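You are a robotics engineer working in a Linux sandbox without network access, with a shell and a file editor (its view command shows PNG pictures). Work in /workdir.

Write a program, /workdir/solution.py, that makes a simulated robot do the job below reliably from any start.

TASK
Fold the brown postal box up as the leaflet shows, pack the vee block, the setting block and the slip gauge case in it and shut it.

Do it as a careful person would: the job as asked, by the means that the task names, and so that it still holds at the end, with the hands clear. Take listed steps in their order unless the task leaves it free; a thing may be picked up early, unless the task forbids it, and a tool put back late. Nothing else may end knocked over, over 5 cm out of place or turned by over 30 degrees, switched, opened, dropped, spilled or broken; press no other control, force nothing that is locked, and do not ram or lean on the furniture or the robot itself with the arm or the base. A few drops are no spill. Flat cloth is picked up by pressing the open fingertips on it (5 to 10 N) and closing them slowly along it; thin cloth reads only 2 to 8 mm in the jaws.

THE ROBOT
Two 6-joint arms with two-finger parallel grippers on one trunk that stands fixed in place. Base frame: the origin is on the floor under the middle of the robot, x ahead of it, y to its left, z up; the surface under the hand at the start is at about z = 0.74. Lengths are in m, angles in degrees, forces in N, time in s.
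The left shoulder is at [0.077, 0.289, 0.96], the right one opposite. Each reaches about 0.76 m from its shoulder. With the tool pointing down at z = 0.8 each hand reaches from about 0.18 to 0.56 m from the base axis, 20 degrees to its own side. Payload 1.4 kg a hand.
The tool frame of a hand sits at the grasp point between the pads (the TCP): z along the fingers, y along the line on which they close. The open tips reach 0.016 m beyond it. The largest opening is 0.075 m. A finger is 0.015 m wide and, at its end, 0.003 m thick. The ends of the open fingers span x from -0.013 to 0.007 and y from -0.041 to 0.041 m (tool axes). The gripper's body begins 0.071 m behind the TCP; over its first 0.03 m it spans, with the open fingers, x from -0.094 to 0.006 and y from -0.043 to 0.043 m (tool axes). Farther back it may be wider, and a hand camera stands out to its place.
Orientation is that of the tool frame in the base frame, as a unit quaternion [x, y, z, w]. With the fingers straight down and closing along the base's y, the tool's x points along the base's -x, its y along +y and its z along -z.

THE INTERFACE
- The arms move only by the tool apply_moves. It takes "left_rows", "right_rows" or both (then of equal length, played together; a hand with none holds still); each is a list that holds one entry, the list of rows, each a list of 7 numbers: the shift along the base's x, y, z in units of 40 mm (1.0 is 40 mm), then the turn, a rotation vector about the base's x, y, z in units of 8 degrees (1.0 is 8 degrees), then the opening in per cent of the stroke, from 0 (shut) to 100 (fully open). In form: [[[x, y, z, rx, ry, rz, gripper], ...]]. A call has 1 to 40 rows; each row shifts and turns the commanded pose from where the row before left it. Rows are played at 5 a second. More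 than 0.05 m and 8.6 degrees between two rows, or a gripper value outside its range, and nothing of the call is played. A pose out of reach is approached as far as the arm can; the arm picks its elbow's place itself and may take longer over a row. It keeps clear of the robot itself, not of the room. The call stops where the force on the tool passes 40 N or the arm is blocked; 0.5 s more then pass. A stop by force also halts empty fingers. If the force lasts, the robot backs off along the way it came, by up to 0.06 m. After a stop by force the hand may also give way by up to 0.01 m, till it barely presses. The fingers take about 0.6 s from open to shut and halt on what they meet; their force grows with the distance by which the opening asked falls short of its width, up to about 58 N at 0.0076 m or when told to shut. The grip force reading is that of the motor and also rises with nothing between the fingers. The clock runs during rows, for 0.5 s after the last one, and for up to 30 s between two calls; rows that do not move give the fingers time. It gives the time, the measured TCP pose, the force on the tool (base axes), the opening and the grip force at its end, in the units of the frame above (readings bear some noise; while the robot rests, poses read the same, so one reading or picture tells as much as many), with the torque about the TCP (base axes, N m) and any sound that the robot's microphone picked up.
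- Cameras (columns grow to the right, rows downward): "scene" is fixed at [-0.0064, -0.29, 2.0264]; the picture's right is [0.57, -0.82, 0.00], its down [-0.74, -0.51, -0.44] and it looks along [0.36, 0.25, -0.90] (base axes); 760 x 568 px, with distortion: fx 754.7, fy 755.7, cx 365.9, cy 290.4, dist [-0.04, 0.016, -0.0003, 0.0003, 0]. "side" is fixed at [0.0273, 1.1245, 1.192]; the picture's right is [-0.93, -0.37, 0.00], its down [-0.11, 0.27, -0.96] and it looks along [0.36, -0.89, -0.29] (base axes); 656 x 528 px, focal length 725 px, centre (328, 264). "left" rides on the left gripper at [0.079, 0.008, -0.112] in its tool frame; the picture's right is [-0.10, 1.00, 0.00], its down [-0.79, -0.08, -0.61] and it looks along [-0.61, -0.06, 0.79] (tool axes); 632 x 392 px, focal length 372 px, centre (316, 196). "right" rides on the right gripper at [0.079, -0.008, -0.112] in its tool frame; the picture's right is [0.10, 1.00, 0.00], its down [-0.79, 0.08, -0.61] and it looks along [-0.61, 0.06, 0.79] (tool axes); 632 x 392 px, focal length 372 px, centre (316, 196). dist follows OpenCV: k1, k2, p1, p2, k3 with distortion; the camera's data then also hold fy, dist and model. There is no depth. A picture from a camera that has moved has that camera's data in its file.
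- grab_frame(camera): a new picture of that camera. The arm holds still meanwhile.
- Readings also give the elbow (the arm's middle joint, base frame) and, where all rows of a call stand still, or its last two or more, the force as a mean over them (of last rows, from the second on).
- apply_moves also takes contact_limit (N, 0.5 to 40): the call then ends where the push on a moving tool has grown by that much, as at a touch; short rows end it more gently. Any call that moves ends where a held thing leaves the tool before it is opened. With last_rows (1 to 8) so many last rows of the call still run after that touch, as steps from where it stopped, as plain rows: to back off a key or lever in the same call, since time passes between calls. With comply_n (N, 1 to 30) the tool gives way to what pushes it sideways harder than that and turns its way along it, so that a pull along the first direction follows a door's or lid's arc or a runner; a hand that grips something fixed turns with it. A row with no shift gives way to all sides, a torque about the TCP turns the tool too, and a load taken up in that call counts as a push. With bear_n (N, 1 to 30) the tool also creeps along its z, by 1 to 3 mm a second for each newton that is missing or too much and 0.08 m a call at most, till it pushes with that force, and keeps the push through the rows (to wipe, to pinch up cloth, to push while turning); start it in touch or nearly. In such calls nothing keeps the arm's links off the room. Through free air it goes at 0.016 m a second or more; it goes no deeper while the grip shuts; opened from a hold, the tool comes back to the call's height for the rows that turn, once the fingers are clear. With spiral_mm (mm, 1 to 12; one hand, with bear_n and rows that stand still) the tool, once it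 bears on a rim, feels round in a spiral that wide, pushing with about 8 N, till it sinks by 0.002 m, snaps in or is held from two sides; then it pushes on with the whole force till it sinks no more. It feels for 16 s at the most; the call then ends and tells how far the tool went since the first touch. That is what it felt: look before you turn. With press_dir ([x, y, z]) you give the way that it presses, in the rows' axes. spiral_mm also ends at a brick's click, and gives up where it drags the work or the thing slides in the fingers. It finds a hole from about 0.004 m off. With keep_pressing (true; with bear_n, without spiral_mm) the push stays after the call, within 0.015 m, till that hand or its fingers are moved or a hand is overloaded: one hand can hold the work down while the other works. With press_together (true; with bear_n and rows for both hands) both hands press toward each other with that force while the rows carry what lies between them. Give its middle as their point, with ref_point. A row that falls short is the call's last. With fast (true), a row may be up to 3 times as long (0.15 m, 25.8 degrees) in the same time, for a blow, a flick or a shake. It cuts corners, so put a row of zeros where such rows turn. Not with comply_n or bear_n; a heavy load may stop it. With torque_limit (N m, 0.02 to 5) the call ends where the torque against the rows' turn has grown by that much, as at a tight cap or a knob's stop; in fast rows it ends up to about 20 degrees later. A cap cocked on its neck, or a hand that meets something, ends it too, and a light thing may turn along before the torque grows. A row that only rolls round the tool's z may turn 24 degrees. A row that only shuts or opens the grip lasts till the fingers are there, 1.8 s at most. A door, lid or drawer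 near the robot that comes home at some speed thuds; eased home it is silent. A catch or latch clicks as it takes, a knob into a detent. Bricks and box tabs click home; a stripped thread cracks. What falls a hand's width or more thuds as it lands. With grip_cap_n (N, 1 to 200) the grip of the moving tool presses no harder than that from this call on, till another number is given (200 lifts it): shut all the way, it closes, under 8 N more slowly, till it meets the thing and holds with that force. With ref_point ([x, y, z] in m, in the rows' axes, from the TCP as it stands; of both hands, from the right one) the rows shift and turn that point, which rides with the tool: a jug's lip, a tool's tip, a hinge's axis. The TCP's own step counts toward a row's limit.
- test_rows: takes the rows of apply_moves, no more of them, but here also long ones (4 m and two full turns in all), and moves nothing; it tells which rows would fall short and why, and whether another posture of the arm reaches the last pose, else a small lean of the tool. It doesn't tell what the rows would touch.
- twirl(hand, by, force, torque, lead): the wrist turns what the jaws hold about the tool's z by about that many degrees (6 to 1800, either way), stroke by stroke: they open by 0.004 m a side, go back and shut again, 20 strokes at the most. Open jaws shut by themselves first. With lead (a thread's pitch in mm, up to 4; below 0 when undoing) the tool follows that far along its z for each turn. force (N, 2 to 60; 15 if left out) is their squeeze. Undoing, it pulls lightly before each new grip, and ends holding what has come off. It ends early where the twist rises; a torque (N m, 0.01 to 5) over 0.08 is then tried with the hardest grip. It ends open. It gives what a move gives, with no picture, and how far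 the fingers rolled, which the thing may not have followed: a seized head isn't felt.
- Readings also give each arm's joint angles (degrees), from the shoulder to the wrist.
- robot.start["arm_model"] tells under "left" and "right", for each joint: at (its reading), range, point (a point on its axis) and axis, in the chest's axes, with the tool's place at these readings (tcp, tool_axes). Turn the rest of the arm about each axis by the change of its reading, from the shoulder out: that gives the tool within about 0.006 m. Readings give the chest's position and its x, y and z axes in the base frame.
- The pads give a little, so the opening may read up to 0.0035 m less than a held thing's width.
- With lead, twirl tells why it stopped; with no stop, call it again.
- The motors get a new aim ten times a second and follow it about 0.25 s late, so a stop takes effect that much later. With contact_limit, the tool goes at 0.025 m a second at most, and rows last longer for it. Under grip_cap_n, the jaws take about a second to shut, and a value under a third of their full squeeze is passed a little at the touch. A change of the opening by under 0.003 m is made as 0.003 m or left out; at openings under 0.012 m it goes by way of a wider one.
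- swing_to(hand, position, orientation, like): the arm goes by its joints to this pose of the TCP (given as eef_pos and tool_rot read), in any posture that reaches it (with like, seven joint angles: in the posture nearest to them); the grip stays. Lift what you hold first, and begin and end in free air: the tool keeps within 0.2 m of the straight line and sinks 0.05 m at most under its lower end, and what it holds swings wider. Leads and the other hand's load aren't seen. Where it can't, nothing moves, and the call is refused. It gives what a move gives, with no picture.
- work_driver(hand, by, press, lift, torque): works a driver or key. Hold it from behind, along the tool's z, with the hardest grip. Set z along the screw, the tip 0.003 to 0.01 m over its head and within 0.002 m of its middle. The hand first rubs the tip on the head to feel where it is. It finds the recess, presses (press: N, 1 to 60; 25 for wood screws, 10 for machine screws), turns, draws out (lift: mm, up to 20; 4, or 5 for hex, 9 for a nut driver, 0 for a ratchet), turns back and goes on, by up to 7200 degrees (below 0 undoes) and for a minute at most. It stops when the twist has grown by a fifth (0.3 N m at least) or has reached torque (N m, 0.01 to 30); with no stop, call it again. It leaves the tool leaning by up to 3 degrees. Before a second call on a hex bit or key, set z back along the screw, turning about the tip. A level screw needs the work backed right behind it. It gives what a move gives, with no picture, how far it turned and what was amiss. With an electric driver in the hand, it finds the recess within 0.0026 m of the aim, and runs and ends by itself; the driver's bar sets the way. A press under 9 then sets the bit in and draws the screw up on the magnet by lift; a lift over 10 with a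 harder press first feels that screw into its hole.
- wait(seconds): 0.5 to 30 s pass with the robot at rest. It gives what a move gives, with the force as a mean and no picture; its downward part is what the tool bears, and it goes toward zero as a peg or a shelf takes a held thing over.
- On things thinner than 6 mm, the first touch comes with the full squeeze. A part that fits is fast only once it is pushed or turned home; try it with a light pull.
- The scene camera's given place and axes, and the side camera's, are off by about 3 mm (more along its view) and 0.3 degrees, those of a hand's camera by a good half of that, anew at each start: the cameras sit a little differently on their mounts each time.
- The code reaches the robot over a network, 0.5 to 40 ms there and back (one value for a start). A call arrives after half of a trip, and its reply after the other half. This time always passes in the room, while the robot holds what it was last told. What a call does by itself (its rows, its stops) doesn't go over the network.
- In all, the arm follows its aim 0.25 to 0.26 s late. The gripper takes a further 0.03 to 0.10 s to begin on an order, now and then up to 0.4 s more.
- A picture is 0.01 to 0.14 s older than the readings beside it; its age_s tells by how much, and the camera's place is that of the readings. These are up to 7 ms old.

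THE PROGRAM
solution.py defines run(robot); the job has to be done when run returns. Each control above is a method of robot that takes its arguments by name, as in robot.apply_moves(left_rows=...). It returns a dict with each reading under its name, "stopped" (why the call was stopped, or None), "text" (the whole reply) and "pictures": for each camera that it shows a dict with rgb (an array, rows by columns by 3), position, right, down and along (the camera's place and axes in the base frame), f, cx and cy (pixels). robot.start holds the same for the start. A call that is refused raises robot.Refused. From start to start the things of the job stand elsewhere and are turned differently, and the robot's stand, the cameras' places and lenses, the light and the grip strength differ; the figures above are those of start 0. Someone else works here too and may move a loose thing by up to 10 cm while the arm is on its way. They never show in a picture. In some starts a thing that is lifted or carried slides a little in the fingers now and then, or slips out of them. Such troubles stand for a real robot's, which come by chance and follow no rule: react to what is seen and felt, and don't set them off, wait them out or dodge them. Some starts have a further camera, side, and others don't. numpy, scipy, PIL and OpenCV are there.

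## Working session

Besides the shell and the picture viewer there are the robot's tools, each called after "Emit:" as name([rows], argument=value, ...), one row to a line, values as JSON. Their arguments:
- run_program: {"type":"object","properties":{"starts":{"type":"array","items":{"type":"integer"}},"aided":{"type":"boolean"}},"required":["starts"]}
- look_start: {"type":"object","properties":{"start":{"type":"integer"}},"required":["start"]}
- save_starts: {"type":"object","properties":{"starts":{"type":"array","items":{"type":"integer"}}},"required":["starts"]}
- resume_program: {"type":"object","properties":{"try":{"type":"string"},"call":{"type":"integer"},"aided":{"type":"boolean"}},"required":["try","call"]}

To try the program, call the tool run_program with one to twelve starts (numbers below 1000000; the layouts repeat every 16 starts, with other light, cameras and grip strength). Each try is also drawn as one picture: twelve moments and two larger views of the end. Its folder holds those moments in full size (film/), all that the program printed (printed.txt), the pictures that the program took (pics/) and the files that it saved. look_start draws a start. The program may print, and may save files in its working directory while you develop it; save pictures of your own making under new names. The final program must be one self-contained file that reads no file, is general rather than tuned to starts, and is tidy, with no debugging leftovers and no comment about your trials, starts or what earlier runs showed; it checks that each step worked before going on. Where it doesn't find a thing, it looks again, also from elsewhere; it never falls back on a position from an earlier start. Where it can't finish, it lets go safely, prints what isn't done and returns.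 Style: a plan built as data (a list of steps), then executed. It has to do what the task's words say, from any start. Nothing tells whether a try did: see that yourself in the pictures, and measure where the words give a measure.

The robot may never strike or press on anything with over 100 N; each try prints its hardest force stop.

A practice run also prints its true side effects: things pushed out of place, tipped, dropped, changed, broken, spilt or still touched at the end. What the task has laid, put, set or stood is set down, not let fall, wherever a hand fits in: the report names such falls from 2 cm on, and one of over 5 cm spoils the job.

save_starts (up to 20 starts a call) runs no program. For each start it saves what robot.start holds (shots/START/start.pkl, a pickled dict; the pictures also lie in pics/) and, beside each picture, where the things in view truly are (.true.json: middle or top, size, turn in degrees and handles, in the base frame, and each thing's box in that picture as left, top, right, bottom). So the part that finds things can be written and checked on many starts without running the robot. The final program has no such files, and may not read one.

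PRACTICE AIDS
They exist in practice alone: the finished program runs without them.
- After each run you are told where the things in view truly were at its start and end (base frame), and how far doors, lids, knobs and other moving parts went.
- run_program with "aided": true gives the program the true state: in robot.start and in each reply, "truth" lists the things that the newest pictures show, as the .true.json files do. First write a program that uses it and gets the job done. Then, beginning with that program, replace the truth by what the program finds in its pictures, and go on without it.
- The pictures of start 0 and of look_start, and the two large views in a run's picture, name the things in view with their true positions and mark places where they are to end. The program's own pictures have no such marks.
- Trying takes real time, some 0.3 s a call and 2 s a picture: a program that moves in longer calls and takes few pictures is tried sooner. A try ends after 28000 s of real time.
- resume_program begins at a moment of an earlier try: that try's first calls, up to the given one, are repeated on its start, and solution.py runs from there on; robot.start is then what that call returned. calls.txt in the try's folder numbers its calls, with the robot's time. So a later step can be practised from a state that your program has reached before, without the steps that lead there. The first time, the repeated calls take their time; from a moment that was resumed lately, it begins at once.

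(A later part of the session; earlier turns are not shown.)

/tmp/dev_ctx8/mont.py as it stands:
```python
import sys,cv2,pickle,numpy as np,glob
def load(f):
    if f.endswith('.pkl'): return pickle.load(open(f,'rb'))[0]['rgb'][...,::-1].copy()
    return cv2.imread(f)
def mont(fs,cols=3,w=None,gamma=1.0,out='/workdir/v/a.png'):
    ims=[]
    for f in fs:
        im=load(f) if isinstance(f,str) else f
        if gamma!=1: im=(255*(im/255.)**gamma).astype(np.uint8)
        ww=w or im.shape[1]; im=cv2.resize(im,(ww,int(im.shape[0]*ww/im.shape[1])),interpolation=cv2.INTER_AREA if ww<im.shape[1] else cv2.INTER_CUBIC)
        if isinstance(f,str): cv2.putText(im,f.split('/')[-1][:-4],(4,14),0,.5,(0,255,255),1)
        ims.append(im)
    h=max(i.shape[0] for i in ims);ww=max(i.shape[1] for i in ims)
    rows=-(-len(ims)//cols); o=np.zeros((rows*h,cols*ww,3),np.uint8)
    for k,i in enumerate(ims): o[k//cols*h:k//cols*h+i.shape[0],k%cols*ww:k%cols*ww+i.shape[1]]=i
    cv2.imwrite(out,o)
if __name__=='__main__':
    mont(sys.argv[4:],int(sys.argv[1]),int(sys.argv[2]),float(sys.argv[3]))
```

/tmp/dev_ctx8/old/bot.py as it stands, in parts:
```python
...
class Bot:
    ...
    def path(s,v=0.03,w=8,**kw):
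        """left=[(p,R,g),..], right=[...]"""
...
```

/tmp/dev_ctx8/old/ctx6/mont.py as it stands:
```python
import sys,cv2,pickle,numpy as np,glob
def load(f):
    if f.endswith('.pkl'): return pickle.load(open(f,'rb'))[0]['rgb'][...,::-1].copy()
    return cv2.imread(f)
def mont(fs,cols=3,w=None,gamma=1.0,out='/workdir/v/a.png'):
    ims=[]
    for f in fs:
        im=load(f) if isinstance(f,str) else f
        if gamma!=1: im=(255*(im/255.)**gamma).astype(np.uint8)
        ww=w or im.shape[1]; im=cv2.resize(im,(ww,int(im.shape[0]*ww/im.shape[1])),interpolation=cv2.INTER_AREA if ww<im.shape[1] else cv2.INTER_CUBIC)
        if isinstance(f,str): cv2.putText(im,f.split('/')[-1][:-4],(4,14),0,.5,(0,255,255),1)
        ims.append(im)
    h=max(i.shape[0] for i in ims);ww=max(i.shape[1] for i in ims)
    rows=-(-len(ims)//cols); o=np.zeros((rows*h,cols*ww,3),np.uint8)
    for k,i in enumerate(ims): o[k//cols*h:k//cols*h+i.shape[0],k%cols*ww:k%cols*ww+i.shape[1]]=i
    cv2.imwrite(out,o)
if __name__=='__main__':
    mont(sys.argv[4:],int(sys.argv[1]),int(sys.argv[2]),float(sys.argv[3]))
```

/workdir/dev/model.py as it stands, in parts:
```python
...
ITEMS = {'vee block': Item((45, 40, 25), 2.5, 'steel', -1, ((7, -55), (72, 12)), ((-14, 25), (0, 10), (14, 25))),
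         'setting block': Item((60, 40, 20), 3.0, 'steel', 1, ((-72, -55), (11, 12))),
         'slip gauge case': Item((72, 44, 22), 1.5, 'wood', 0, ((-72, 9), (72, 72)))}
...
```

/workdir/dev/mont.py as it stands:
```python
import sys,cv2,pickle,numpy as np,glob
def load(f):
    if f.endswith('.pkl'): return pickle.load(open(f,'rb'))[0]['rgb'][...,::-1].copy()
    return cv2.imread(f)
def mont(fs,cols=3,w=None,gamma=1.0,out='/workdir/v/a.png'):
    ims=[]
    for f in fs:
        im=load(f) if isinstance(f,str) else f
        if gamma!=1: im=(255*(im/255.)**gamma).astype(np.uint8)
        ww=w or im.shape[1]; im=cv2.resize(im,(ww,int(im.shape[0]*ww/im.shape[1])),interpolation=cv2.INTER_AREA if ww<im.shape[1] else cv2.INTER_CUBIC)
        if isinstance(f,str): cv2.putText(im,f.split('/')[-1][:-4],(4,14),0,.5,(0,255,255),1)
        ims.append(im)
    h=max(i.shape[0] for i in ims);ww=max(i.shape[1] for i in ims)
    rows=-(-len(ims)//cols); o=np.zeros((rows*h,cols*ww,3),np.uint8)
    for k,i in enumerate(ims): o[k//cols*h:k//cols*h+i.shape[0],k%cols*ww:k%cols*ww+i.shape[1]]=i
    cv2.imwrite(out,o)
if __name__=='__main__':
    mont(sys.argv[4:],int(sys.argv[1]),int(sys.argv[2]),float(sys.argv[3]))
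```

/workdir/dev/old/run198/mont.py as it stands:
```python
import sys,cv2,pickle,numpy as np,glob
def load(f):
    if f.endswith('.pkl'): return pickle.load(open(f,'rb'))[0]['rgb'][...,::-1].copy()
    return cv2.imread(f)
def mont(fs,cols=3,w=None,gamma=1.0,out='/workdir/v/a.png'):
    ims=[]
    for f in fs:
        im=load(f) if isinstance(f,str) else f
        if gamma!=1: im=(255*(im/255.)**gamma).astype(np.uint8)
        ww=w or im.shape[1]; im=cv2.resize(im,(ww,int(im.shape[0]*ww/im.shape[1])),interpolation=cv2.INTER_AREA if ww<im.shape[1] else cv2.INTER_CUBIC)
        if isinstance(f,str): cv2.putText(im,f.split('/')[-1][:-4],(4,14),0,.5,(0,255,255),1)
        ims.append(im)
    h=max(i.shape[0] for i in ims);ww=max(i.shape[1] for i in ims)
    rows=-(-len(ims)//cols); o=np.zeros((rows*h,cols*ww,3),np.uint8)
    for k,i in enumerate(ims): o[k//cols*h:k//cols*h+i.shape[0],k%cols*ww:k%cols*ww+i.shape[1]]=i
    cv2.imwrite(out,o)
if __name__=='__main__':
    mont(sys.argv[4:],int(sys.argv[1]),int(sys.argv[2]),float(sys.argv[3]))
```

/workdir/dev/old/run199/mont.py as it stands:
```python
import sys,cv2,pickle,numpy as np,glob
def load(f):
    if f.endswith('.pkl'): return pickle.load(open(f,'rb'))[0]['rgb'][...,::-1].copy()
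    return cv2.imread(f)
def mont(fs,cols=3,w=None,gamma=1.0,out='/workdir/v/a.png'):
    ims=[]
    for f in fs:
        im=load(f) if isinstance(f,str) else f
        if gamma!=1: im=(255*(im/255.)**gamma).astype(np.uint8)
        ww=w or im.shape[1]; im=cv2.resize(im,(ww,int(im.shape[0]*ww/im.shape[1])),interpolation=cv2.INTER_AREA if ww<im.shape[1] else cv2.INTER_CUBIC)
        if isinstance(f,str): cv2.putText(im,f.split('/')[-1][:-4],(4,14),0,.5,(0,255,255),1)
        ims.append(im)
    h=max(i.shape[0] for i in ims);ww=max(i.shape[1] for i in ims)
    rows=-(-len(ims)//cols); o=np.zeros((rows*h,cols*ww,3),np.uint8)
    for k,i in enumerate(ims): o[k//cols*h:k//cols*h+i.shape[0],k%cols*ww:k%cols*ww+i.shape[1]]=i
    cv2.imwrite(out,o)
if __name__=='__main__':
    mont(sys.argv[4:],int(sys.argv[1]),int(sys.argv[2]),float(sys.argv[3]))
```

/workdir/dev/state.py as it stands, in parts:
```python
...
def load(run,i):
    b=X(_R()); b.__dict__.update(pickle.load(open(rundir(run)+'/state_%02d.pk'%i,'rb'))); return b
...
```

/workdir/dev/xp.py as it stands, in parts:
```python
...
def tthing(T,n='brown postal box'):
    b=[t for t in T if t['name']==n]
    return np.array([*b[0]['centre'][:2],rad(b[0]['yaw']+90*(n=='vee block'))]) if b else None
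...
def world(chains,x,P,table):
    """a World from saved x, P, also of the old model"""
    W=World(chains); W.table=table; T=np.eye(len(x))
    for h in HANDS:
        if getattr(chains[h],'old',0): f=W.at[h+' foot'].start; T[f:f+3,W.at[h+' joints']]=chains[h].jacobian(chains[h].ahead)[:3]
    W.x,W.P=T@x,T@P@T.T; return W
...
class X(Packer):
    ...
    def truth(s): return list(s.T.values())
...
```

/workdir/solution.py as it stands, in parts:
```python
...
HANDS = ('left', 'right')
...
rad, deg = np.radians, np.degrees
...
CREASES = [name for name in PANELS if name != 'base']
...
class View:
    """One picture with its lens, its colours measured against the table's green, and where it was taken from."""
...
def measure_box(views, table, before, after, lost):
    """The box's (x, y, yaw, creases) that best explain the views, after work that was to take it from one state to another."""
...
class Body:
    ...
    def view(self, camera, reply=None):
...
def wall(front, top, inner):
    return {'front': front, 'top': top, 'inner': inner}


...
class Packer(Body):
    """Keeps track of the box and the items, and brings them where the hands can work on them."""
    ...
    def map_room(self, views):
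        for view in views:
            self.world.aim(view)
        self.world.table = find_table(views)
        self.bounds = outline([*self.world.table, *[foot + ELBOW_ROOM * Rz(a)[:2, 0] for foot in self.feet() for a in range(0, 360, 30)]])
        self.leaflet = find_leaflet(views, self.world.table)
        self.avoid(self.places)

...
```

```bash
cd /workdir; cat dev/state.py | head -60; grep -n "def view" -A22 solution.py | head -50; grep -n "def survey" -A32 solution.py; grep -n "def spot_items" -B2 -A62 solution.py; grep -n "bend its top over" -A2 solution.py; cat runs/202_start48067/pics/288_left.json
```

```text
"""load a saved state offline"""
import sys,os; os.environ['OPENBLAS_NUM_THREADS']='1'; sys.path[:0]=['/workdir','/workdir/dev']
from xp import *
import util,glob
class _R:
    Refused=Exception
    def __init__(s): s.start=util.start(15)
def load(run,i):
    b=X(_R()); b.__dict__.update(pickle.load(open(rundir(run)+'/state_%02d.pk'%i,'rb'))); return b
from mont import mont
def rundir(run):
    if isinstance(run,tuple): return '/workdir/runs/%03d_start%d'%run
    return run if isinstance(run,str) else glob.glob('/workdir/runs/%03d_*'%run)[0]
_CH={}
def chains(run):
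    if run not in _CH: _CH[run]=pickle.load(open(sorted(glob.glob(rundir(run)+'/i*.pk'))[0],'rb'))
    return _CH[run]['chains']
def ld(run,n):
    """view, world, record"""
    d=pickle.load(open(rundir(run)+'/v%03d.pk'%n,'rb')); p=dict(d['pic']); p['rgb']=cv2.imdecode(p['rgb'],1)
    v=View(d['name'],p,d['q'],d['cast']); v.clear=np.unpackbits(d['clear'])[:v.clear.size].reshape(v.clear.shape).astype(np.float32); v.n=n
    W=world(chains(run),d['x'],d['P'],_CH[run]['table']); W.aim(v); return v,W,d
def bgr(v,g=.7): return np.ascontiguousarray((255*(v.rgb[...,::-1]/255.)**g).astype(np.uint8))
def insp(run,n): return pickle.load(open(rundir(run)+'/i%03d.pk'%n,'rb'))
def insps(run): return [int(f[-6:-3]) for f in sorted(glob.glob(rundir(run)+'/i*.pk'))]
def crop(v,W,x,size=(420,300),im=None):
    p=v.project(np.vstack(slabs(x[:3],dict(zip(CREASES,deg(x[3:]))))))
    c=(p.min(0)+p.max(0))/2; s=max((p.max(0)-p.min(0))/size)*1.1
    M=np.array([[1/s,0,size[0]/2-c[0]/s],[0,1/s,size[1]/2-c[1]/s]])
    return cv2.warpAffine(bgr(v) if im is None else im,M,size,flags=cv2.INTER_CUBIC)
def tray(v,x,im=None,size=(630,400),names=('base','side+','side-','front')):
    S=slabs(x[:3],dict(zip(CREASES,deg(x[3:]))))
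    p=v.project(np.vstack([S[NAMES.index(n)] for n in names]))
    c=(p.min(0)+p.max(0))/2; s=max((p.max(0)-p.min(0))/size)*1.25
    M=np.array([[1/s,0,size[0]/2-c[0]/s],[0,1/s,size[1]/2-c[1]/s]])
    return cv2.warpAffine(bgr(v) if im is None else im,M,size,flags=cv2.INTER_CUBIC),M

def allowed(W,I):
    def f(place):
        if I['leaflet']:
            R,t,bounds=I['leaflet']
            if block_gaps(bounds,(np.r_[place,TABLE_Z]+np.linspace(0,.25,11)[:,None]*UP-t)@R).min()<.025: return False
        return inside(W.table,place)>0
    return f
def found(v,W,I,known={}):
    c=v.clear.copy(); F=find_items(v,{k:[i] for k,i in ITEMS.items()},allowed(W,I),lambda p:CARD*(inside(HULLS[0],relative(frame_at(*p,0),W.box())[1][:2])>0),known); v.clear=c
    return {k:(fit_item(v,ITEMS[k],p[:2],p[3])[0],p) for k,(p,_) in F.items()}
1051:    def view(self, camera, reply=None):
1052-        reply, arm = reply or self.robot.grab_frame(camera=camera), self.arms.get(camera)
1053-        view = View(camera, reply['pictures'][camera], arm and arm.q, self.casts.get(camera))
1054-        self.casts[camera] = view.cast
1055-        self.world.aim(view)
1056-        view.hide(block_corners(np.eye(3), 0, CHEST))
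1057-        for hand in HANDS:
1058-            for solid in arm_solids(self.balls(hand), 0.002 if hand == camera else 0.012):
1059-                view.hide(solid)
1060-        return view
1061-
1062-    def feet(self):
1063-        return [self.arms[hand].chain.foot[:2] for hand in HANDS]
1064-
1065-    def key_at(self, hand, q):
1066-        p, R = self.world.arm(hand, q)[:2]
1067-        return Key(p + TIP * R[:, 2], R, self.arms[hand].grip)
1068-
1069-    def measured(self, hand):
1070-        return self.key_at(hand, self.arms[hand].q)
1071-
1072-    def wanted(self, hand):
1073-        return self.arms[hand].key or self.key_at(hand, self.arms[hand].goal)
1832:    def survey(self):
1833-        """Find the table, the leaflet, the blank and the items, and learn the arms' errors from views of the blank."""
1834-        views = [self.view('scene', self.robot.start)] if self.reply is self.robot.start else []
1835-        for hand in sorted(HANDS, key=lambda hand: -abs(self.measured(hand).tip[1])):
1836-            self.park(hand)
1837-        views += [self.view(camera) for camera in ('scene', *HANDS)]
1838-        for view in views[-2:]:
1839-            self.world.fit_mount(view)
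1840-        self.map_room(views)
1841-        places = iter(SEARCH)
1842-        while (pose := find_blank(views, self.world.table)) is None:
1843-            if (place := next(places, None)) is None:
1844-                raise Trouble('the blank is not in sight')
1845-            views.insert(0, self.search(place))
1846-        self.world.reset(self.world.at['box'], pose, [0.008, 0.008, rad(3)])
1847-        self.world.fit(views[-3:-2])
1848-        self.park_both()
1849-        for hand in HANDS:
1850-            for roll in (-50, 50, 0):
1851-                views.append(self.gaze(hand, self.pose()[:2], roll))
1852-                self.world.fit(views[-1:])
1853-            self.park(hand)
1854-        self.map_room(views)
1855-        self.inspect(self.state(), self.state())
1856-        self.locate(*ITEMS)
1857-        self.ready = True
1858-
1859-    def map_room(self, views):
1860-        for view in views:
1861-            self.world.aim(view)
1862-        self.world.table = find_table(views)
1863-        self.bounds = outline([*self.world.table, *[foot + ELBOW_ROOM * Rz(a)[:2, 0] for foot in self.feet() for a in range(0, 360, 30)]])
1864-        self.leaflet = find_leaflet(views, self.world.table)
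1876-            view.hide(np.linspace(corners[:, None], corners, 17).reshape(-1, 3))
1877-
1878:    def spot_items(self, view):
1879-        """Note where the view shows items, on the table or in the box, and tell which it shows."""
1880-        def allowed(place):
1881-            if self.leaflet:
1882-                R, t, bounds = self.leaflet
1883-                if block_gaps(bounds, (np.linspace([*place, TABLE_Z], [*place, 1], 12) - t) @ R).min() < 0.025:
1884-                    return False
1885-            return inside(self.world.table, place) > 0 or level(place)
1886-
1887-        def level(place):
1888-            return CARD * (inside(HULLS[0], relative(frame_at(*place, 0), self.world.box())[1][:2]) > 0)
1889-        self.hide_leaflet(view)
1890-        found = find_items(view, self.shapes, allowed, level, self.places)
1891-        for name, (place, item) in found.items():
1892-            self.places[name] = place
1893-            self.shapes[name].sort(key=lambda shape: shape != item)
1894-        return set(found)
1895-
1896-    def locate(self, *names):
1897-        self.park_both()
1898-        seen = self.spot_items(self.view('scene'))
1899-        for place in [self.places[name][:2] for name in names if name in self.places and name not in seen] + SEARCH:
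1900-            if seen >= set(names):
1901-                break
1902-            seen |= self.spot_items(self.search(place))
1903-        self.avoid(self.places)
1904-        self.park_both()
1905-        if not seen >= set(names):
1906-            raise Trouble(f'the {(set(names) - seen).pop()} is not in sight')
1907-
1908-    def park_both(self):
1909-        for hand in HANDS:
1910-            self.park(hand)
1911-
1912-    def box_view(self, camera):
1913-        view = self.view(camera)
1914-        for name, place in self.places.items():
1915-            view.hide(put(frame_at(*place), 1.2 * self.item(name).corners()))
1916-        self.hide_leaflet(view)
1917-        return view
1918-
1919-    def measure(self, before, after, lost):
1920-        self.park_both()
1921-        views = [self.box_view(camera) for camera in CAMERAS]
1922-        state = measure_box(views, self.world.table, before, after, lost)
1923-        self.world.doubt(state, 0.003, np.where(state != before, 5, 1)[3:])
1924-        if self.world.fit(views, 0.08 + lost * min(0.04 * (self.failures + 1), 0.16)):
1925-            return True
1926-        self.world.doubt(np.r_[(state if lost else after)[:3], before[3:]], 0.003, 5)
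1927-        return False
1928-
1929-    def level(self):
1930-        """Press the empty tray down, in case it has come to rest on its lid. Tells whether that was done."""
1931-        ways = levels(self.world.angles())
1932-        if 20 < self.world.angles()['back'] < 70 and len(self.loose()) == len(ITEMS):
1933-            choice = self.choose(ways)
1934-            if choice.room > 0:
1935-                self.travel(choice.hand, ways[choice.index][1][0].within(self.world.box()))
1936-                self.perform(choice.hand, ways[choice.index][1])
1937-                return True
1938-        return False
1939-
1940-    def inspect(self, before, after):
1567:    """Stand the front up and bend its top over onto the ears."""
1568-    def stage(creases, push):
1569-        bent = 0, angles['top'], angles['inner']
--
2316:    Fold('bend its top over', bends, (15,), PIN_BACK, wall(50, 54, 24), lambda a: a['top'] + a['inner'] > 60,
2317-         wall(90, 90, 90), SQUARE),
2318-    tuck_step('roll the inner wall over', 27, tries=1, vital=False),
{"position": [0.2763, 0.4919, 1.065], "right": [0.9555, 0.2938, -0.0258], "down": [0.1911, -0.55, 0.8131], "along": [0.2247, -0.7818, -0.5816], "f": 371.5, "cx": 316.0, "cy": 196.0, "age_s": 0.024}
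```

```bash
cd /workdir; cat > dev/hang.py <<'E'
import os,sys; os.environ['OPENBLAS_NUM_THREADS']='1'; sys.path[:0]=['/workdir','/workdir/dev']
import json,time,resource,faulthandler,util
from solution import *
from PIL import Image
faulthandler.enable(); cv2.setNumThreads(1)
D='/workdir/runs/202_start48067/pics/'
def pic(n):
    p=json.load(open(D+n+'.json')); p['rgb']=np.array(Image.open(D+n+'.png').convert('RGB')); return p
class R:
    Refused=Exception
    start=util.start(48067)
b=Packer(R()); V=[b.view(c,R.start) for c in ('scene',*HANDS)]; b.map_room(V[:1])
P={'scene':pic('287_scene'),'left':pic('288_left'),'right':pic('289_right')}
rng=np.random.default_rng(1); t0=time.time(); print(CREASES)
for k in range(70):
    faulthandler.dump_traceback_later(60,exit=True); t=time.time()
    views=[]
    for c,p in P.items():
        v=View(c,p,None,b.casts[c]); v.t=np.array(p['position']); v.R=np.array([p['right'],p['down'],p['along']]).T; views.append(v)
    A={n:(60 if 'side' in n else 50 if 'ear' in n else 0) for n in CREASES}
    pose=np.array([.437,.09,rad(15)])+rng.normal(size=3)*[.004,.004,.05]; noise=rng.normal(size=len(CREASES))*.05
    before=np.r_[pose,rad([{**A,'front':50}[n] for n in CREASES])+noise]
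    after=np.r_[pose,rad([{**A,**wall(50,54,24)}[n] for n in CREASES])+noise]
    s=measure_box(views,b.world.table,before,after,k%10==9)
    if k%6==0 or time.time()-t>8: print(k,'%.1f s'%(time.time()-t),s[:2].round(3),deg(s[2]).round(),resource.getrusage(0).ru_maxrss//1024,'MB',flush=True)
    if time.time()-t0>200: break
print('runs',k+1,resource.getrusage(0).ru_maxrss//1024,'MB')
E
ls shots | grep -c . ; ls shots/48067 >/dev/null && timeout 280 python3 dev/hang.py
```

```text
96
['front', 'top', 'inner', 'back', 'lid', 'flap', 'side+', 'side-', 'front ear+', 'front ear-', 'back ear+', 'back ear-', 'wing+', 'wing-']
0 2.2 s [0.452 0.097] 21.0 198 MB
6 2.2 s [0.453 0.098] 22.0 418 MB
9 9.9 s [0.452 0.094] 21.0 418 MB
12 2.2 s [0.45  0.096] 20.0 418 MB
18 2.2 s [0.451 0.108] 21.0 510 MB
19 10.0 s [0.455 0.101] 23.0 513 MB
24 2.1 s [0.452 0.099] 21.0 642 MB
29 11.5 s [0.452 0.097] 21.0 770 MB
30 2.2 s [0.455 0.096] 22.0 770 MB
36 2.6 s [0.454 0.096] 22.0 770 MB
39 11.6 s [0.446 0.106] 20.0 770 MB
42 2.7 s [0.452 0.101] 22.0 770 MB
48 3.5 s [0.447 0.104] 20.0 771 MB
49 14.0 s [0.454 0.097] 22.0 790 MB
54 3.5 s [0.453 0.098] 22.0 831 MB
59 14.8 s [0.451 0.099] 21.0 831 MB
runs 60 831 MB
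```

```bash
cd /workdir; for s in 310013 310007 820021; do ls runs/202_start$s/pics/*scene.png | head -8 | xargs -n1 basename | tr '\n' ' '; echo; done; python3 dev/mont.py 3 640 1 $(for s in 310013 310007 820021; do ls runs/202_start$s/pics/*scene.png | sed -n 3p; done); sed -n '800,845p' solution.py; ls shots | tr '\n' ' ' | cut -c1-1500
```

```text
000_scene.png 006_scene.png 026_scene.png 029_scene.png 047_scene.png 067_scene.png 070_scene.png 093_scene.png 
000_scene.png 006_scene.png 026_scene.png 029_scene.png 048_scene.png 068_scene.png 071_scene.png 076_scene.png 
000_scene.png 006_scene.png 026_scene.png 029_scene.png 048_scene.png 068_scene.png 071_scene.png 092_scene.png 
        return ramp(lighter, -0.3, 0.4) * ramp(view.warm, 0.09, 0.13) * ramp(view.warm, 0.3, 0.25) - view.table

    along, behind = np.abs(PATCH[..., 0]) - LEAFLET[1, 0], PATCH[..., 1]
    pattern = np.select([np.abs(behind) > 0.022, (along < 0) & (behind > 0), along < 0.03], [0, 1, -1])
    likely = matches(from_above(views, paper) * (inside(table, GROUND[..., :2]) > 0), pattern)[:30]
    layers = [paper(view) * view.clear for view in views]

    def cover(pose):
        return sum(view.total(layer, [block_corners(*leaflet_block(*pose))]) for view, layer in zip(views, layers))
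    return leaflet_block(*max(likely, key=lambda row: row[0] * cover(row[1:]))[1:]) if likely[0, 0] > 0.3 else None


def item_marks(view, item, distance):
    """The pixels of an item's colour, with labels and holes filled in and thin fringes left out."""
    def disc(width):
        return cv2.getStructuringElement(cv2.MORPH_ELLIPSE, (max(5, int(width * view.f[0] / distance) | 1),) * 2)
    marks = view.colours[item.colour].astype(np.float32)
    if item.colour == 'wood':
        marks = cv2.dilate(cv2.morphologyEx(marks, cv2.MORPH_CLOSE, disc(0.024)), disc(0)) * (1 - view.table)
    return cv2.morphologyEx(marks, cv2.MORPH_OPEN, disc(0.007))


def fit_item(view, item, place, height):
    """How well, and at which (x, y, yaw, height) near a place, an item fits the view. Its upright faces mirror
    their surroundings, so they need only be dark."""
    marks, faces = item_marks(view, item, math.dist(view.t, [*place, TABLE_Z])) * view.clear, item.faces()
    solids = np.concatenate([faces, faces * [1, 1, 0]], 1)

    def total(layer, pose, parts):
        return view.total(layer, put(frame_at(*pose, height), parts))

    def mean(layer, weight, pose, parts):
        return total(layer * weight, pose, parts) / (total(weight, pose, parts) + 1)
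    ground = view.card if height else view.table
    darker = np.log(mean(np.exp(3 * view.light), ground * view.clear, [*place, 0], solids * [3, 3, 1]) + 1) / 3 - view.light
    dark = view.clear * ramp(darker, 0.3, 0.6) * (0.55 - 0.3 * view.table * (item.colour == 'wood'))
    above, beside = 2 * marks - view.clear, 2 * np.maximum(marks, dark) - view.clear
    _, pose = max((climb(lambda pose: total(above, pose, faces) + total(beside, pose, solids), [*place, yaw], [0.006, 0.006, 0.2])
                   for yaw in rad([0, 45, 90, 135])), key=lambda top: top[0])
    hulls = item.corners()[None], item.corners()[None] * [1.6, 1.6, 1]
    inner, outer = (np.array([cv2.contourArea(view.outline(put(frame_at(*pose, height), hull[0]))) / 256,
                              total(view.clear, pose, hull), total(marks, pose, hull)]) for hull in hulls)
    seen, (_, around, spill) = inner[1] / (inner[0] + 1), (outer - inner) / (outer[0] - inner[0] + 1)
    shade = item.shade * (-0.1 - mean(darker, marks, pose, faces))
    doubt = 0.8 * spill / (around + 0.05) + 0.3 * max(-shade, 0) + max(0.8 - seen, 0) + 0.4 * max(0.7 - around, 0)
    return mean(marks, view.clear, pose, faces) - doubt, np.r_[pose, height]
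0 1 10 11 12 13 14 15 16 17 18 19 2 20 21 22 23 24 25 26 27 28 29 3 30 31 310000 310001 310002 310003 310004 310005 310006 310007 310008 310009 310010 310011 310012 310013 310014 310015 310016 310017 310018 310019 32 33 34 35 4 48067 5 6 7 70000 70001 70002 70003 70004 70005 70006 70007 70008 70009 70010 70011 70012 70013 70014 70015 70016 70017 70018 8 820004 820005 820006 820007 820008 820009 820010 820011 820012 820013 820014 820015 820016 820017 820018 820019 820020 820021 820022 820023 9 
```

View /workdir/v/a.png

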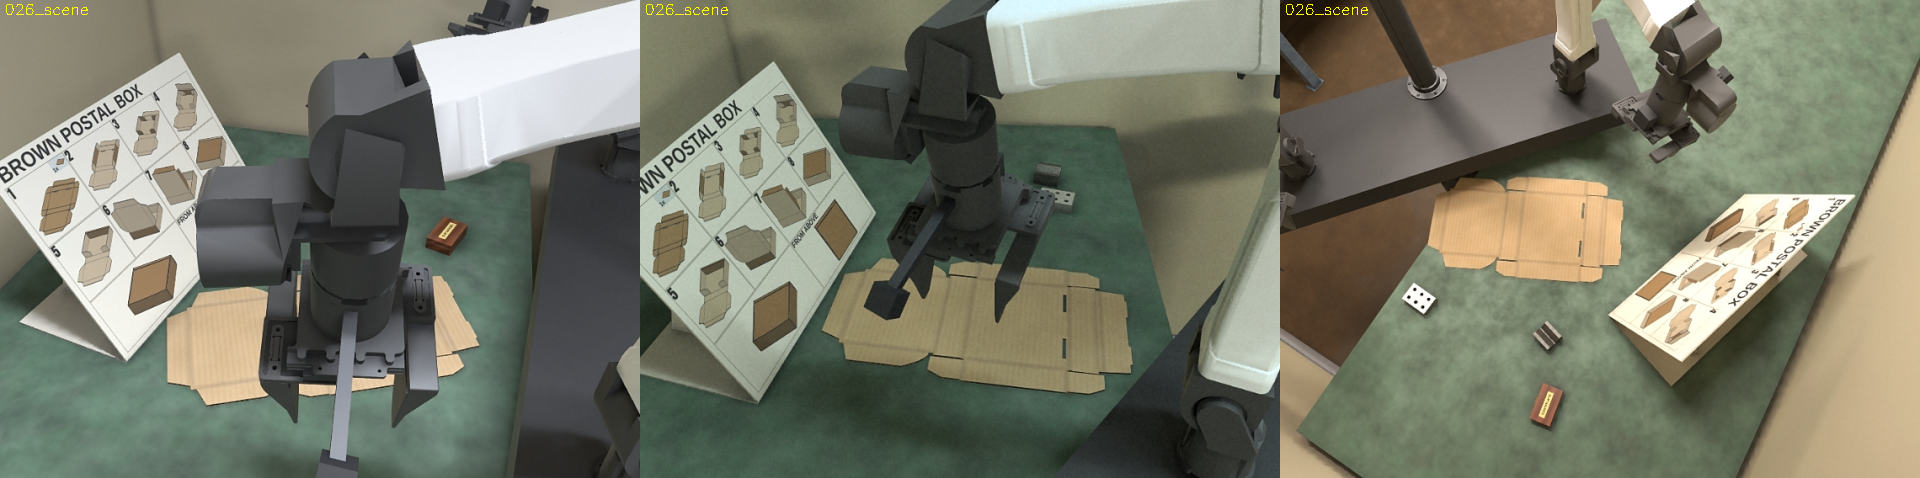

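```bash
cd /workdir; grep -n "^SEARCH" -A3 solution.py; grep -n "def search" -A16 solution.py; grep -n "def gaze" -A32 solution.py;  grep -n "def park(" -A28 solution.py; for s in 310013 310007 820021; do ls runs/202_start$s/pics/*.png | xargs -n1 basename | awk -F_ '$1>=29 && $1<=140' | tr '\n' ' '; echo; echo; done; python3 dev/mont.py 5 400 0.8 $(for s in 310013 310007 820021; do ls runs/202_start$s/pics/*.png | awk -F/ '{split($4,a,"_"); if (a[1]>29 && a[1]<47) print}' | head -5; done)
```

```text
1784:SEARCH = [(0.55, -0.2), (0.6, 0.05), (0.4, -0.3), (0.7, -0.3), (0.4, 0.1), (0.45, 0.35)]
1785-
1786-
1787-def cheapest(cost, places, count):
1827:    def search(self, place):
1828-        hand = 'left' if place[1] > 0.06 else 'right'
1829-        self.park(other(hand))
1830-        return self.gaze(hand, place, 30 * ((self.failures + 1) % 3 - 1))
1831-
1832-    def survey(self):
1833-        """Find the table, the leaflet, the blank and the items, and learn the arms' errors from views of the blank."""
1834-        views = [self.view('scene', self.robot.start)] if self.reply is self.robot.start else []
1835-        for hand in sorted(HANDS, key=lambda hand: -abs(self.measured(hand).tip[1])):
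1836-            self.park(hand)
1837-        views += [self.view(camera) for camera in ('scene', *HANDS)]
1838-        for view in views[-2:]:
1839-            self.world.fit_mount(view)
1840-        self.map_room(views)
1841-        places = iter(SEARCH)
1842-        while (pose := find_blank(views, self.world.table)) is None:
1843-            if (place := next(places, None)) is None:
1769:def gazes(target, distance, roll):
1770-    """Point a hand's camera at a place (base frame), with the hand rolled about that far."""
1771-    def way(pitch, yaw, extra):
1772-        R = Rz(yaw) @ Ry(-pitch) @ Rz(roll + extra) @ DOWN
1773-        tip = target - R @ (np.array([-0.35, 0, 0.93]) * distance + [0.079, 0, -0.112 - TIP])
1774-        return 0.1 * (abs(pitch - 10) + abs(extra)), [Key(tip, R, STROKE)]
1775-    return variants(way, pitch=range(-10, 61, 10), yaw=range(-45, 46, 15), extra=(-20, 0, 20))
1776-
1777-
1778-SPOT = np.array([0.40, 0.07])
1779-NOWHERE = (np.inf, np.inf)
1780-ELBOW_ROOM = 0.34
1781-SIDE_YAWS = (-55, 125)
1782-PACKING_YAW = -14
1783-HANDY = (0.52, -0.12, 0.4)
1784-SEARCH = [(0.55, -0.2), (0.6, 0.05), (0.4, -0.3), (0.7, -0.3), (0.4, 0.1), (0.45, 0.35)]
1785-
1786-
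1787-def cheapest(cost, places, count):
1788-    """The indices of so many cheap places, not too near each other."""
1789-    for _ in range(count):
1790-        i = cost.argmin()
1791-        yield i
1792-        cost = cost + 4 * np.exp(-np.square(places - places[i]).sum(1) / 3)
1793-        cost[i] = np.inf
1794-
1795-
1796-class Packer(Body):
1797-    """Keeps track of the box and the items, and brings them where the hands can work on them."""
1798-
1799-    def __init__(self, robot):
1800-        super().__init__(robot)
1801-        self.leaflet, self.places, self.ready, self.attempts, self.snags = None, {}, False, Counter(), 0
--
1819:    def gaze(self, hand, place, roll=0, distance=0.3):
1820-        here = relative((np.eye(3), np.zeros(3)), self.world.box())
1821-        options = gazes(np.r_[place, TABLE_Z], distance, roll)
1822-        choice = self.choose([(cost, [key.within(here)]) for cost, (key,) in options], hands=[hand])
1823-        if choice.room > 0:
1824-            self.travel(hand, options[choice.index][1][0])
1825-        return self.view(hand)
1826-
1827-    def search(self, place):
1828-        hand = 'left' if place[1] > 0.06 else 'right'
1829-        self.park(other(hand))
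1830-        return self.gaze(hand, place, 30 * ((self.failures + 1) % 3 - 1))
1831-
1832-    def survey(self):
1833-        """Find the table, the leaflet, the blank and the items, and learn the arms' errors from views of the blank."""
1834-        views = [self.view('scene', self.robot.start)] if self.reply is self.robot.start else []
1835-        for hand in sorted(HANDS, key=lambda hand: -abs(self.measured(hand).tip[1])):
1836-            self.park(hand)
1837-        views += [self.view(camera) for camera in ('scene', *HANDS)]
1838-        for view in views[-2:]:
1839-            self.world.fit_mount(view)
1840-        self.map_room(views)
1841-        places = iter(SEARCH)
1842-        while (pose := find_blank(views, self.world.table)) is None:
1843-            if (place := next(places, None)) is None:
1844-                raise Trouble('the blank is not in sight')
1845-            views.insert(0, self.search(place))
1846-        self.world.reset(self.world.at['box'], pose, [0.008, 0.008, rad(3)])
1847-        self.world.fit(views[-3:-2])
1848-        self.park_both()
1849-        for hand in HANDS:
1850-            for roll in (-50, 50, 0):
1851-                views.append(self.gaze(hand, self.pose()[:2], roll))
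1284:    def park(self, hand):
1285-        if self.arms[hand].key is not LOOKOUTS[hand]:
1286-            self.travel(hand, LOOKOUTS[hand])
1287-
1288-    def rate(self, hand, options, box, touch, partner=None):
1289-        """The room, in mm or degrees, that a hand has in each way of doing a thing, and the room that it takes."""
1290-        (Rb, tb), claims = box[0], [None] * len(options)
1291-        tip, R, opening, push = (np.array([[key[i] for key in keys] for _, keys in options]) for i in range(4))
1292-        tip, R = tip @ Rb.T + tb, Rb @ R
1293-        asked, margin = self.solve(hand, tip, R, push @ Rb.T)
1294-        room = np.where(np.abs(np.diff(asked[..., 5], axis=1)).max(1, initial=0) < 2.6, margin.min(1), -90)
1295-        for i, q in zip(np.flatnonzero(room > 0), self.readings(hand, tip[room > 0], R[room > 0])[0]):
1296-            centres = self.balls(hand, q, opening[i])
1297-            gaps = self.gaps(hand, asked[i], opening[i], partner, centres, box, touch)
1298-            room[i] = min(room[i], *(gap.min() for gap in gaps.values()))
1299-            claims[i] = np.concatenate([centres, self.told_balls(hand, asked[i], opening[i])])
1300-        return room, claims
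1301-
1302-    def choose(self, options, holds=None, hands=HANDS, frame=None, angles=None, touch=NAMES):
1303-        """The best of several (cost, keys in the box's frame) ways to do one thing, and to hold the box meanwhile."""
1304-        box = (frame or self.world.box(), fold({**self.world.angles(), **(angles or {})}))
1305-        best, chance = Choice(-np.inf, -np.inf, None, None, []), np.random.default_rng(self.failures)
1306-        for hand in hands:
1307-            idle = other(hand)
1308-            costs = [cost for cost, _ in options] + min(self.failures, 2) * chance.uniform(0, 4, len(options))
1309-            q = self.joints(idle, [LOOKOUTS[idle]])[0][0]
1310-            waiting = None if holds else np.stack([self.balls(idle, q, STROKE), self.told_balls(idle, q, STROKE)])
1311-            room, claims = self.rate(hand, options, box, touch, waiting)
1312-            worth = merit(room, costs)
029_scene.png 031_right.png 033_right.png 036_right.png 038_right.png 042_left.png 044_left.png 047_scene.png 048_left.png 049_right.png 051_left.png 054_left.png 056_left.png 060_right.png 062_right.png 064_right.png 067_scene.png 068_left.png 069_right.png 070_scene.png 072_right.png 074_right.png 077_right.png 079_right.png 082_right.png 084_right.png 088_left.png 090_left.png 093_scene.png 094_left.png 095_right.png 097_left.png 100_left.png 102_left.png 106_right.png 108_right.png 110_right.png 113_scene.png 114_left.png 115_right.png 116_scene.png 118_right.png 120_right.png 123_scene.png 125_right.png 127_right.png 129_right.png 133_left.png 139_scene.png 140_left.png 

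029_scene.png 031_right.png 034_right.png 036_right.png 039_right.png 043_left.png 045_left.png 048_scene.png 049_left.png 050_right.png 052_left.png 055_left.png 057_left.png 061_right.png 063_right.png 065_right.png 068_scene.png 069_left.png 070_right.png 071_scene.png 073_right.png 076_scene.png 078_right.png 082_right.png 102_scene.png 103_left.png 104_right.png 105_scene.png 107_right.png 111_left.png 117_scene.png 118_left.png 119_right.png 124_left.png 135_scene.png 136_left.png 137_right.png 

029_scene.png 031_right.png 034_right.png 036_right.png 039_right.png 043_left.png 045_left.png 048_scene.png 049_left.png 050_right.png 052_left.png 055_left.png 057_left.png 061_right.png 063_right.png 065_right.png 068_scene.png 069_left.png 070_right.png 071_scene.png 073_right.png 080_right.png 092_scene.png 093_left.png 094_right.png 095_scene.png 097_right.png 101_right.png 122_scene.png 123_left.png 124_right.png 125_scene.png 127_right.png 131_right.png 136_scene.png 137_left.png 138_right.png 
```

View /workdir/v/a.png

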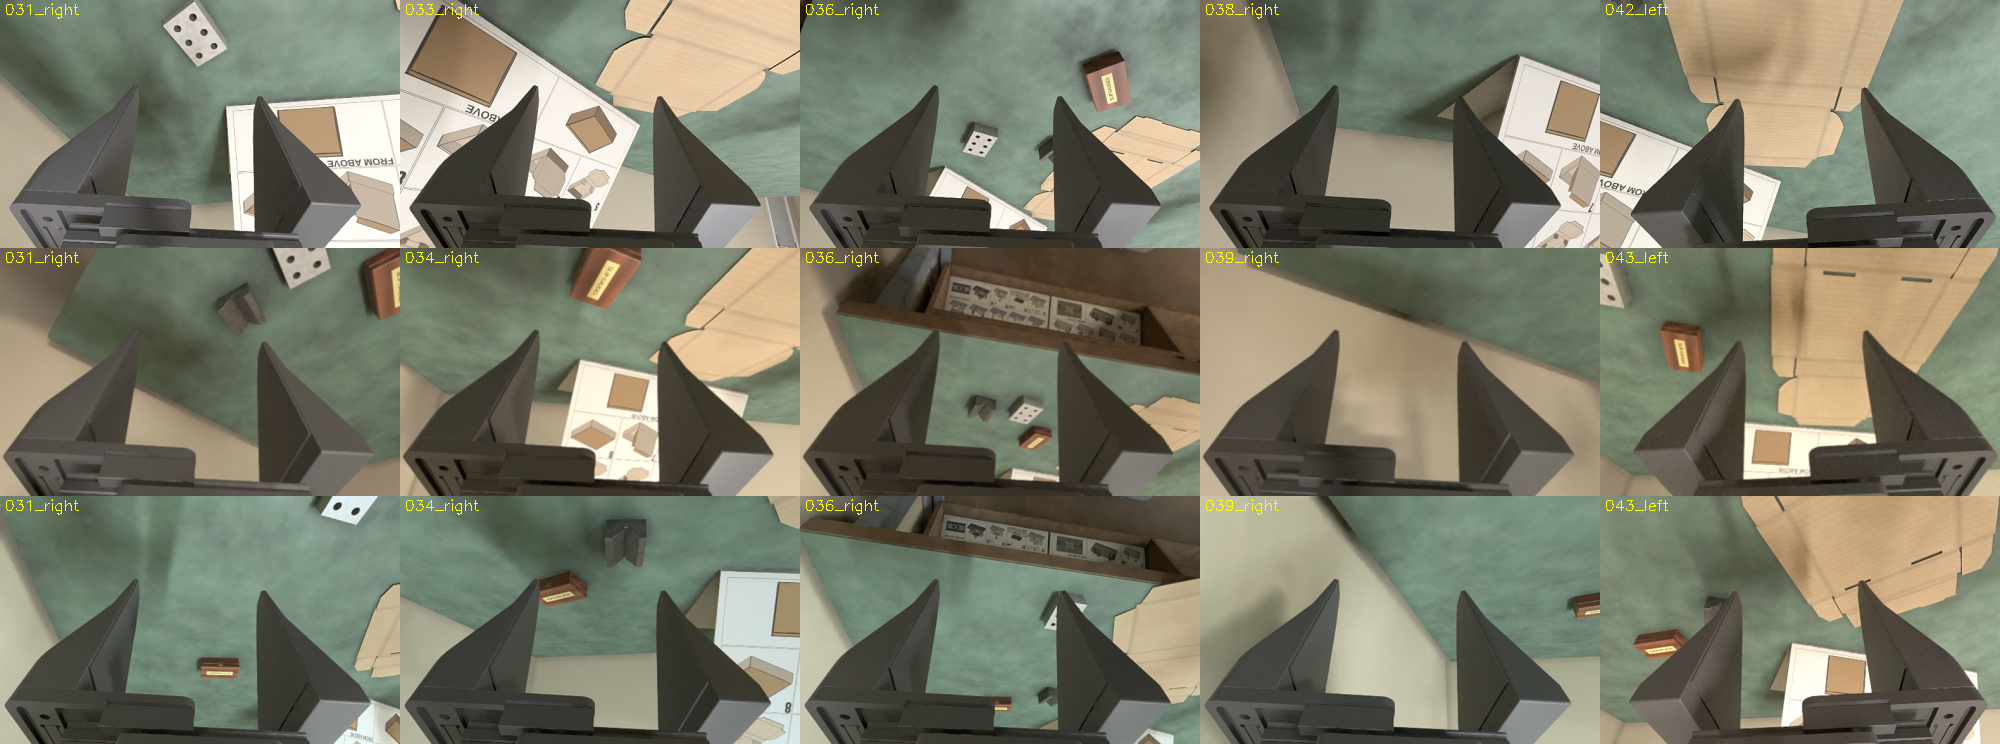

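```bash
cd /workdir/dev; python3 - <<'E'
import sys; sys.path.insert(0,'/workdir/dev')
from state import *
A=[]
for s in list(range(16))+list(range(310000,310016)):
    T=list(util.truth(s).values())
    row=[tthing(T,k) for k in ITEMS]
    A+=[r[:2] for r in row if r is not None]
    if s<16: print(s,[None if r is None else np.round(r[:2],2).tolist() for r in row])
A=np.array(A); print(np.percentile(A,[0,10,25,50,75,90,100],axis=0).round(2))
E
grep -n "lru_cache" *.py | grep -v "^old" | head; cat ed.py; grep -n "SEARCH" core.py model.py vision.py shape.py finding.py motion.py moves.py job.py; sed -n 1,22p ../solution.py
```

```text
0 [[0.51, -0.14], [0.63, -0.21], [0.44, -0.22]]
1 [[0.47, 0.01], [0.45, -0.17], [0.57, -0.04]]
2 [[0.64, -0.19], [0.58, -0.11], [0.72, -0.0]]
3 [[0.35, -0.11], [0.44, -0.14], [0.57, -0.16]]
4 [[0.65, -0.14], [0.59, -0.06], [0.72, -0.02]]
5 [[0.55, 0.07], [0.39, -0.16], [0.68, 0.03]]
6 [[0.53, 0.02], [0.54, -0.2], [0.64, 0.14]]
7 [[0.56, -0.15], [0.5, -0.09], [0.55, 0.02]]
8 [[0.44, -0.07], [0.63, 0.0], [0.62, 0.16]]
9 [[0.49, -0.07], [0.62, -0.15], [0.58, -0.02]]
10 [[0.72, 0.03], [0.47, -0.09], [0.56, 0.01]]
11 [[0.45, -0.07], [0.51, -0.15], [0.6, -0.09]]
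12 [[0.48, -0.22], [0.63, -0.1], [0.51, -0.13]]
13 [[0.44, -0.09], [0.52, -0.19], [0.31, -0.18]]
14 [[0.65, -0.04], [0.53, -0.02], [0.52, -0.2]]
15 [[0.61, -0.14], [0.7, -0.28], [0.66, -0.05]]
[[ 0.3 -0.3]
 [ 0.4 -0.2]
 [ 0.5 -0.1]
 [ 0.6 -0.1]
 [ 0.6 -0. ]
 [ 0.7  0. ]
 [ 0.7  0.2]]
core.py:5:from functools import lru_cache, partial
finding.py:145:        self.nearness = lru_cache(200)(self.nearness)
model.py:95:@lru_cache(4096)
def sub(f,a,b,n=1):
    f='/workdir/dev/%s.py'%f; s=open(f).read(); assert s.count(a)>=1,(f,a); open(f,'w').write(s.replace(a,b) if n==0 else s.replace(a,b,n))
def between(f,a,b,new):
    f='/workdir/dev/%s.py'%f; s=open(f).read(); i=s.index(a); j=s.index(b,i); open(f,'w').write(s[:i]+new+s[j:])
job.py:9:SEARCH = [(0.55, -0.2), (0.6, 0.05), (0.4, -0.3), (0.7, -0.3), (0.4, 0.1), (0.45, 0.35)]
job.py:66:        places = iter(SEARCH)
job.py:124:        for place in [self.places[name][:2] for name in names if name in self.places and name not in seen] + SEARCH:
"""Folds the postal box as its leaflet shows, packs the three items in it and shuts it."""
import math
import re
from collections import Counter
from contextlib import suppress
from functools import lru_cache, partial
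from itertools import product
from typing import Callable, NamedTuple

import cv2
import numpy as np
from scipy.ndimage import map_coordinates
from scipy.sparse.csgraph import dijkstra
from scipy.spatial.distance import cdist
from scipy.spatial.transform import Rotation

HANDS = ('left', 'right')
CAMERAS = ('scene', *HANDS)
TABLE_Z = 0.74
CARD = 0.003
TIP = 0.016
STROKE = 0.075
```

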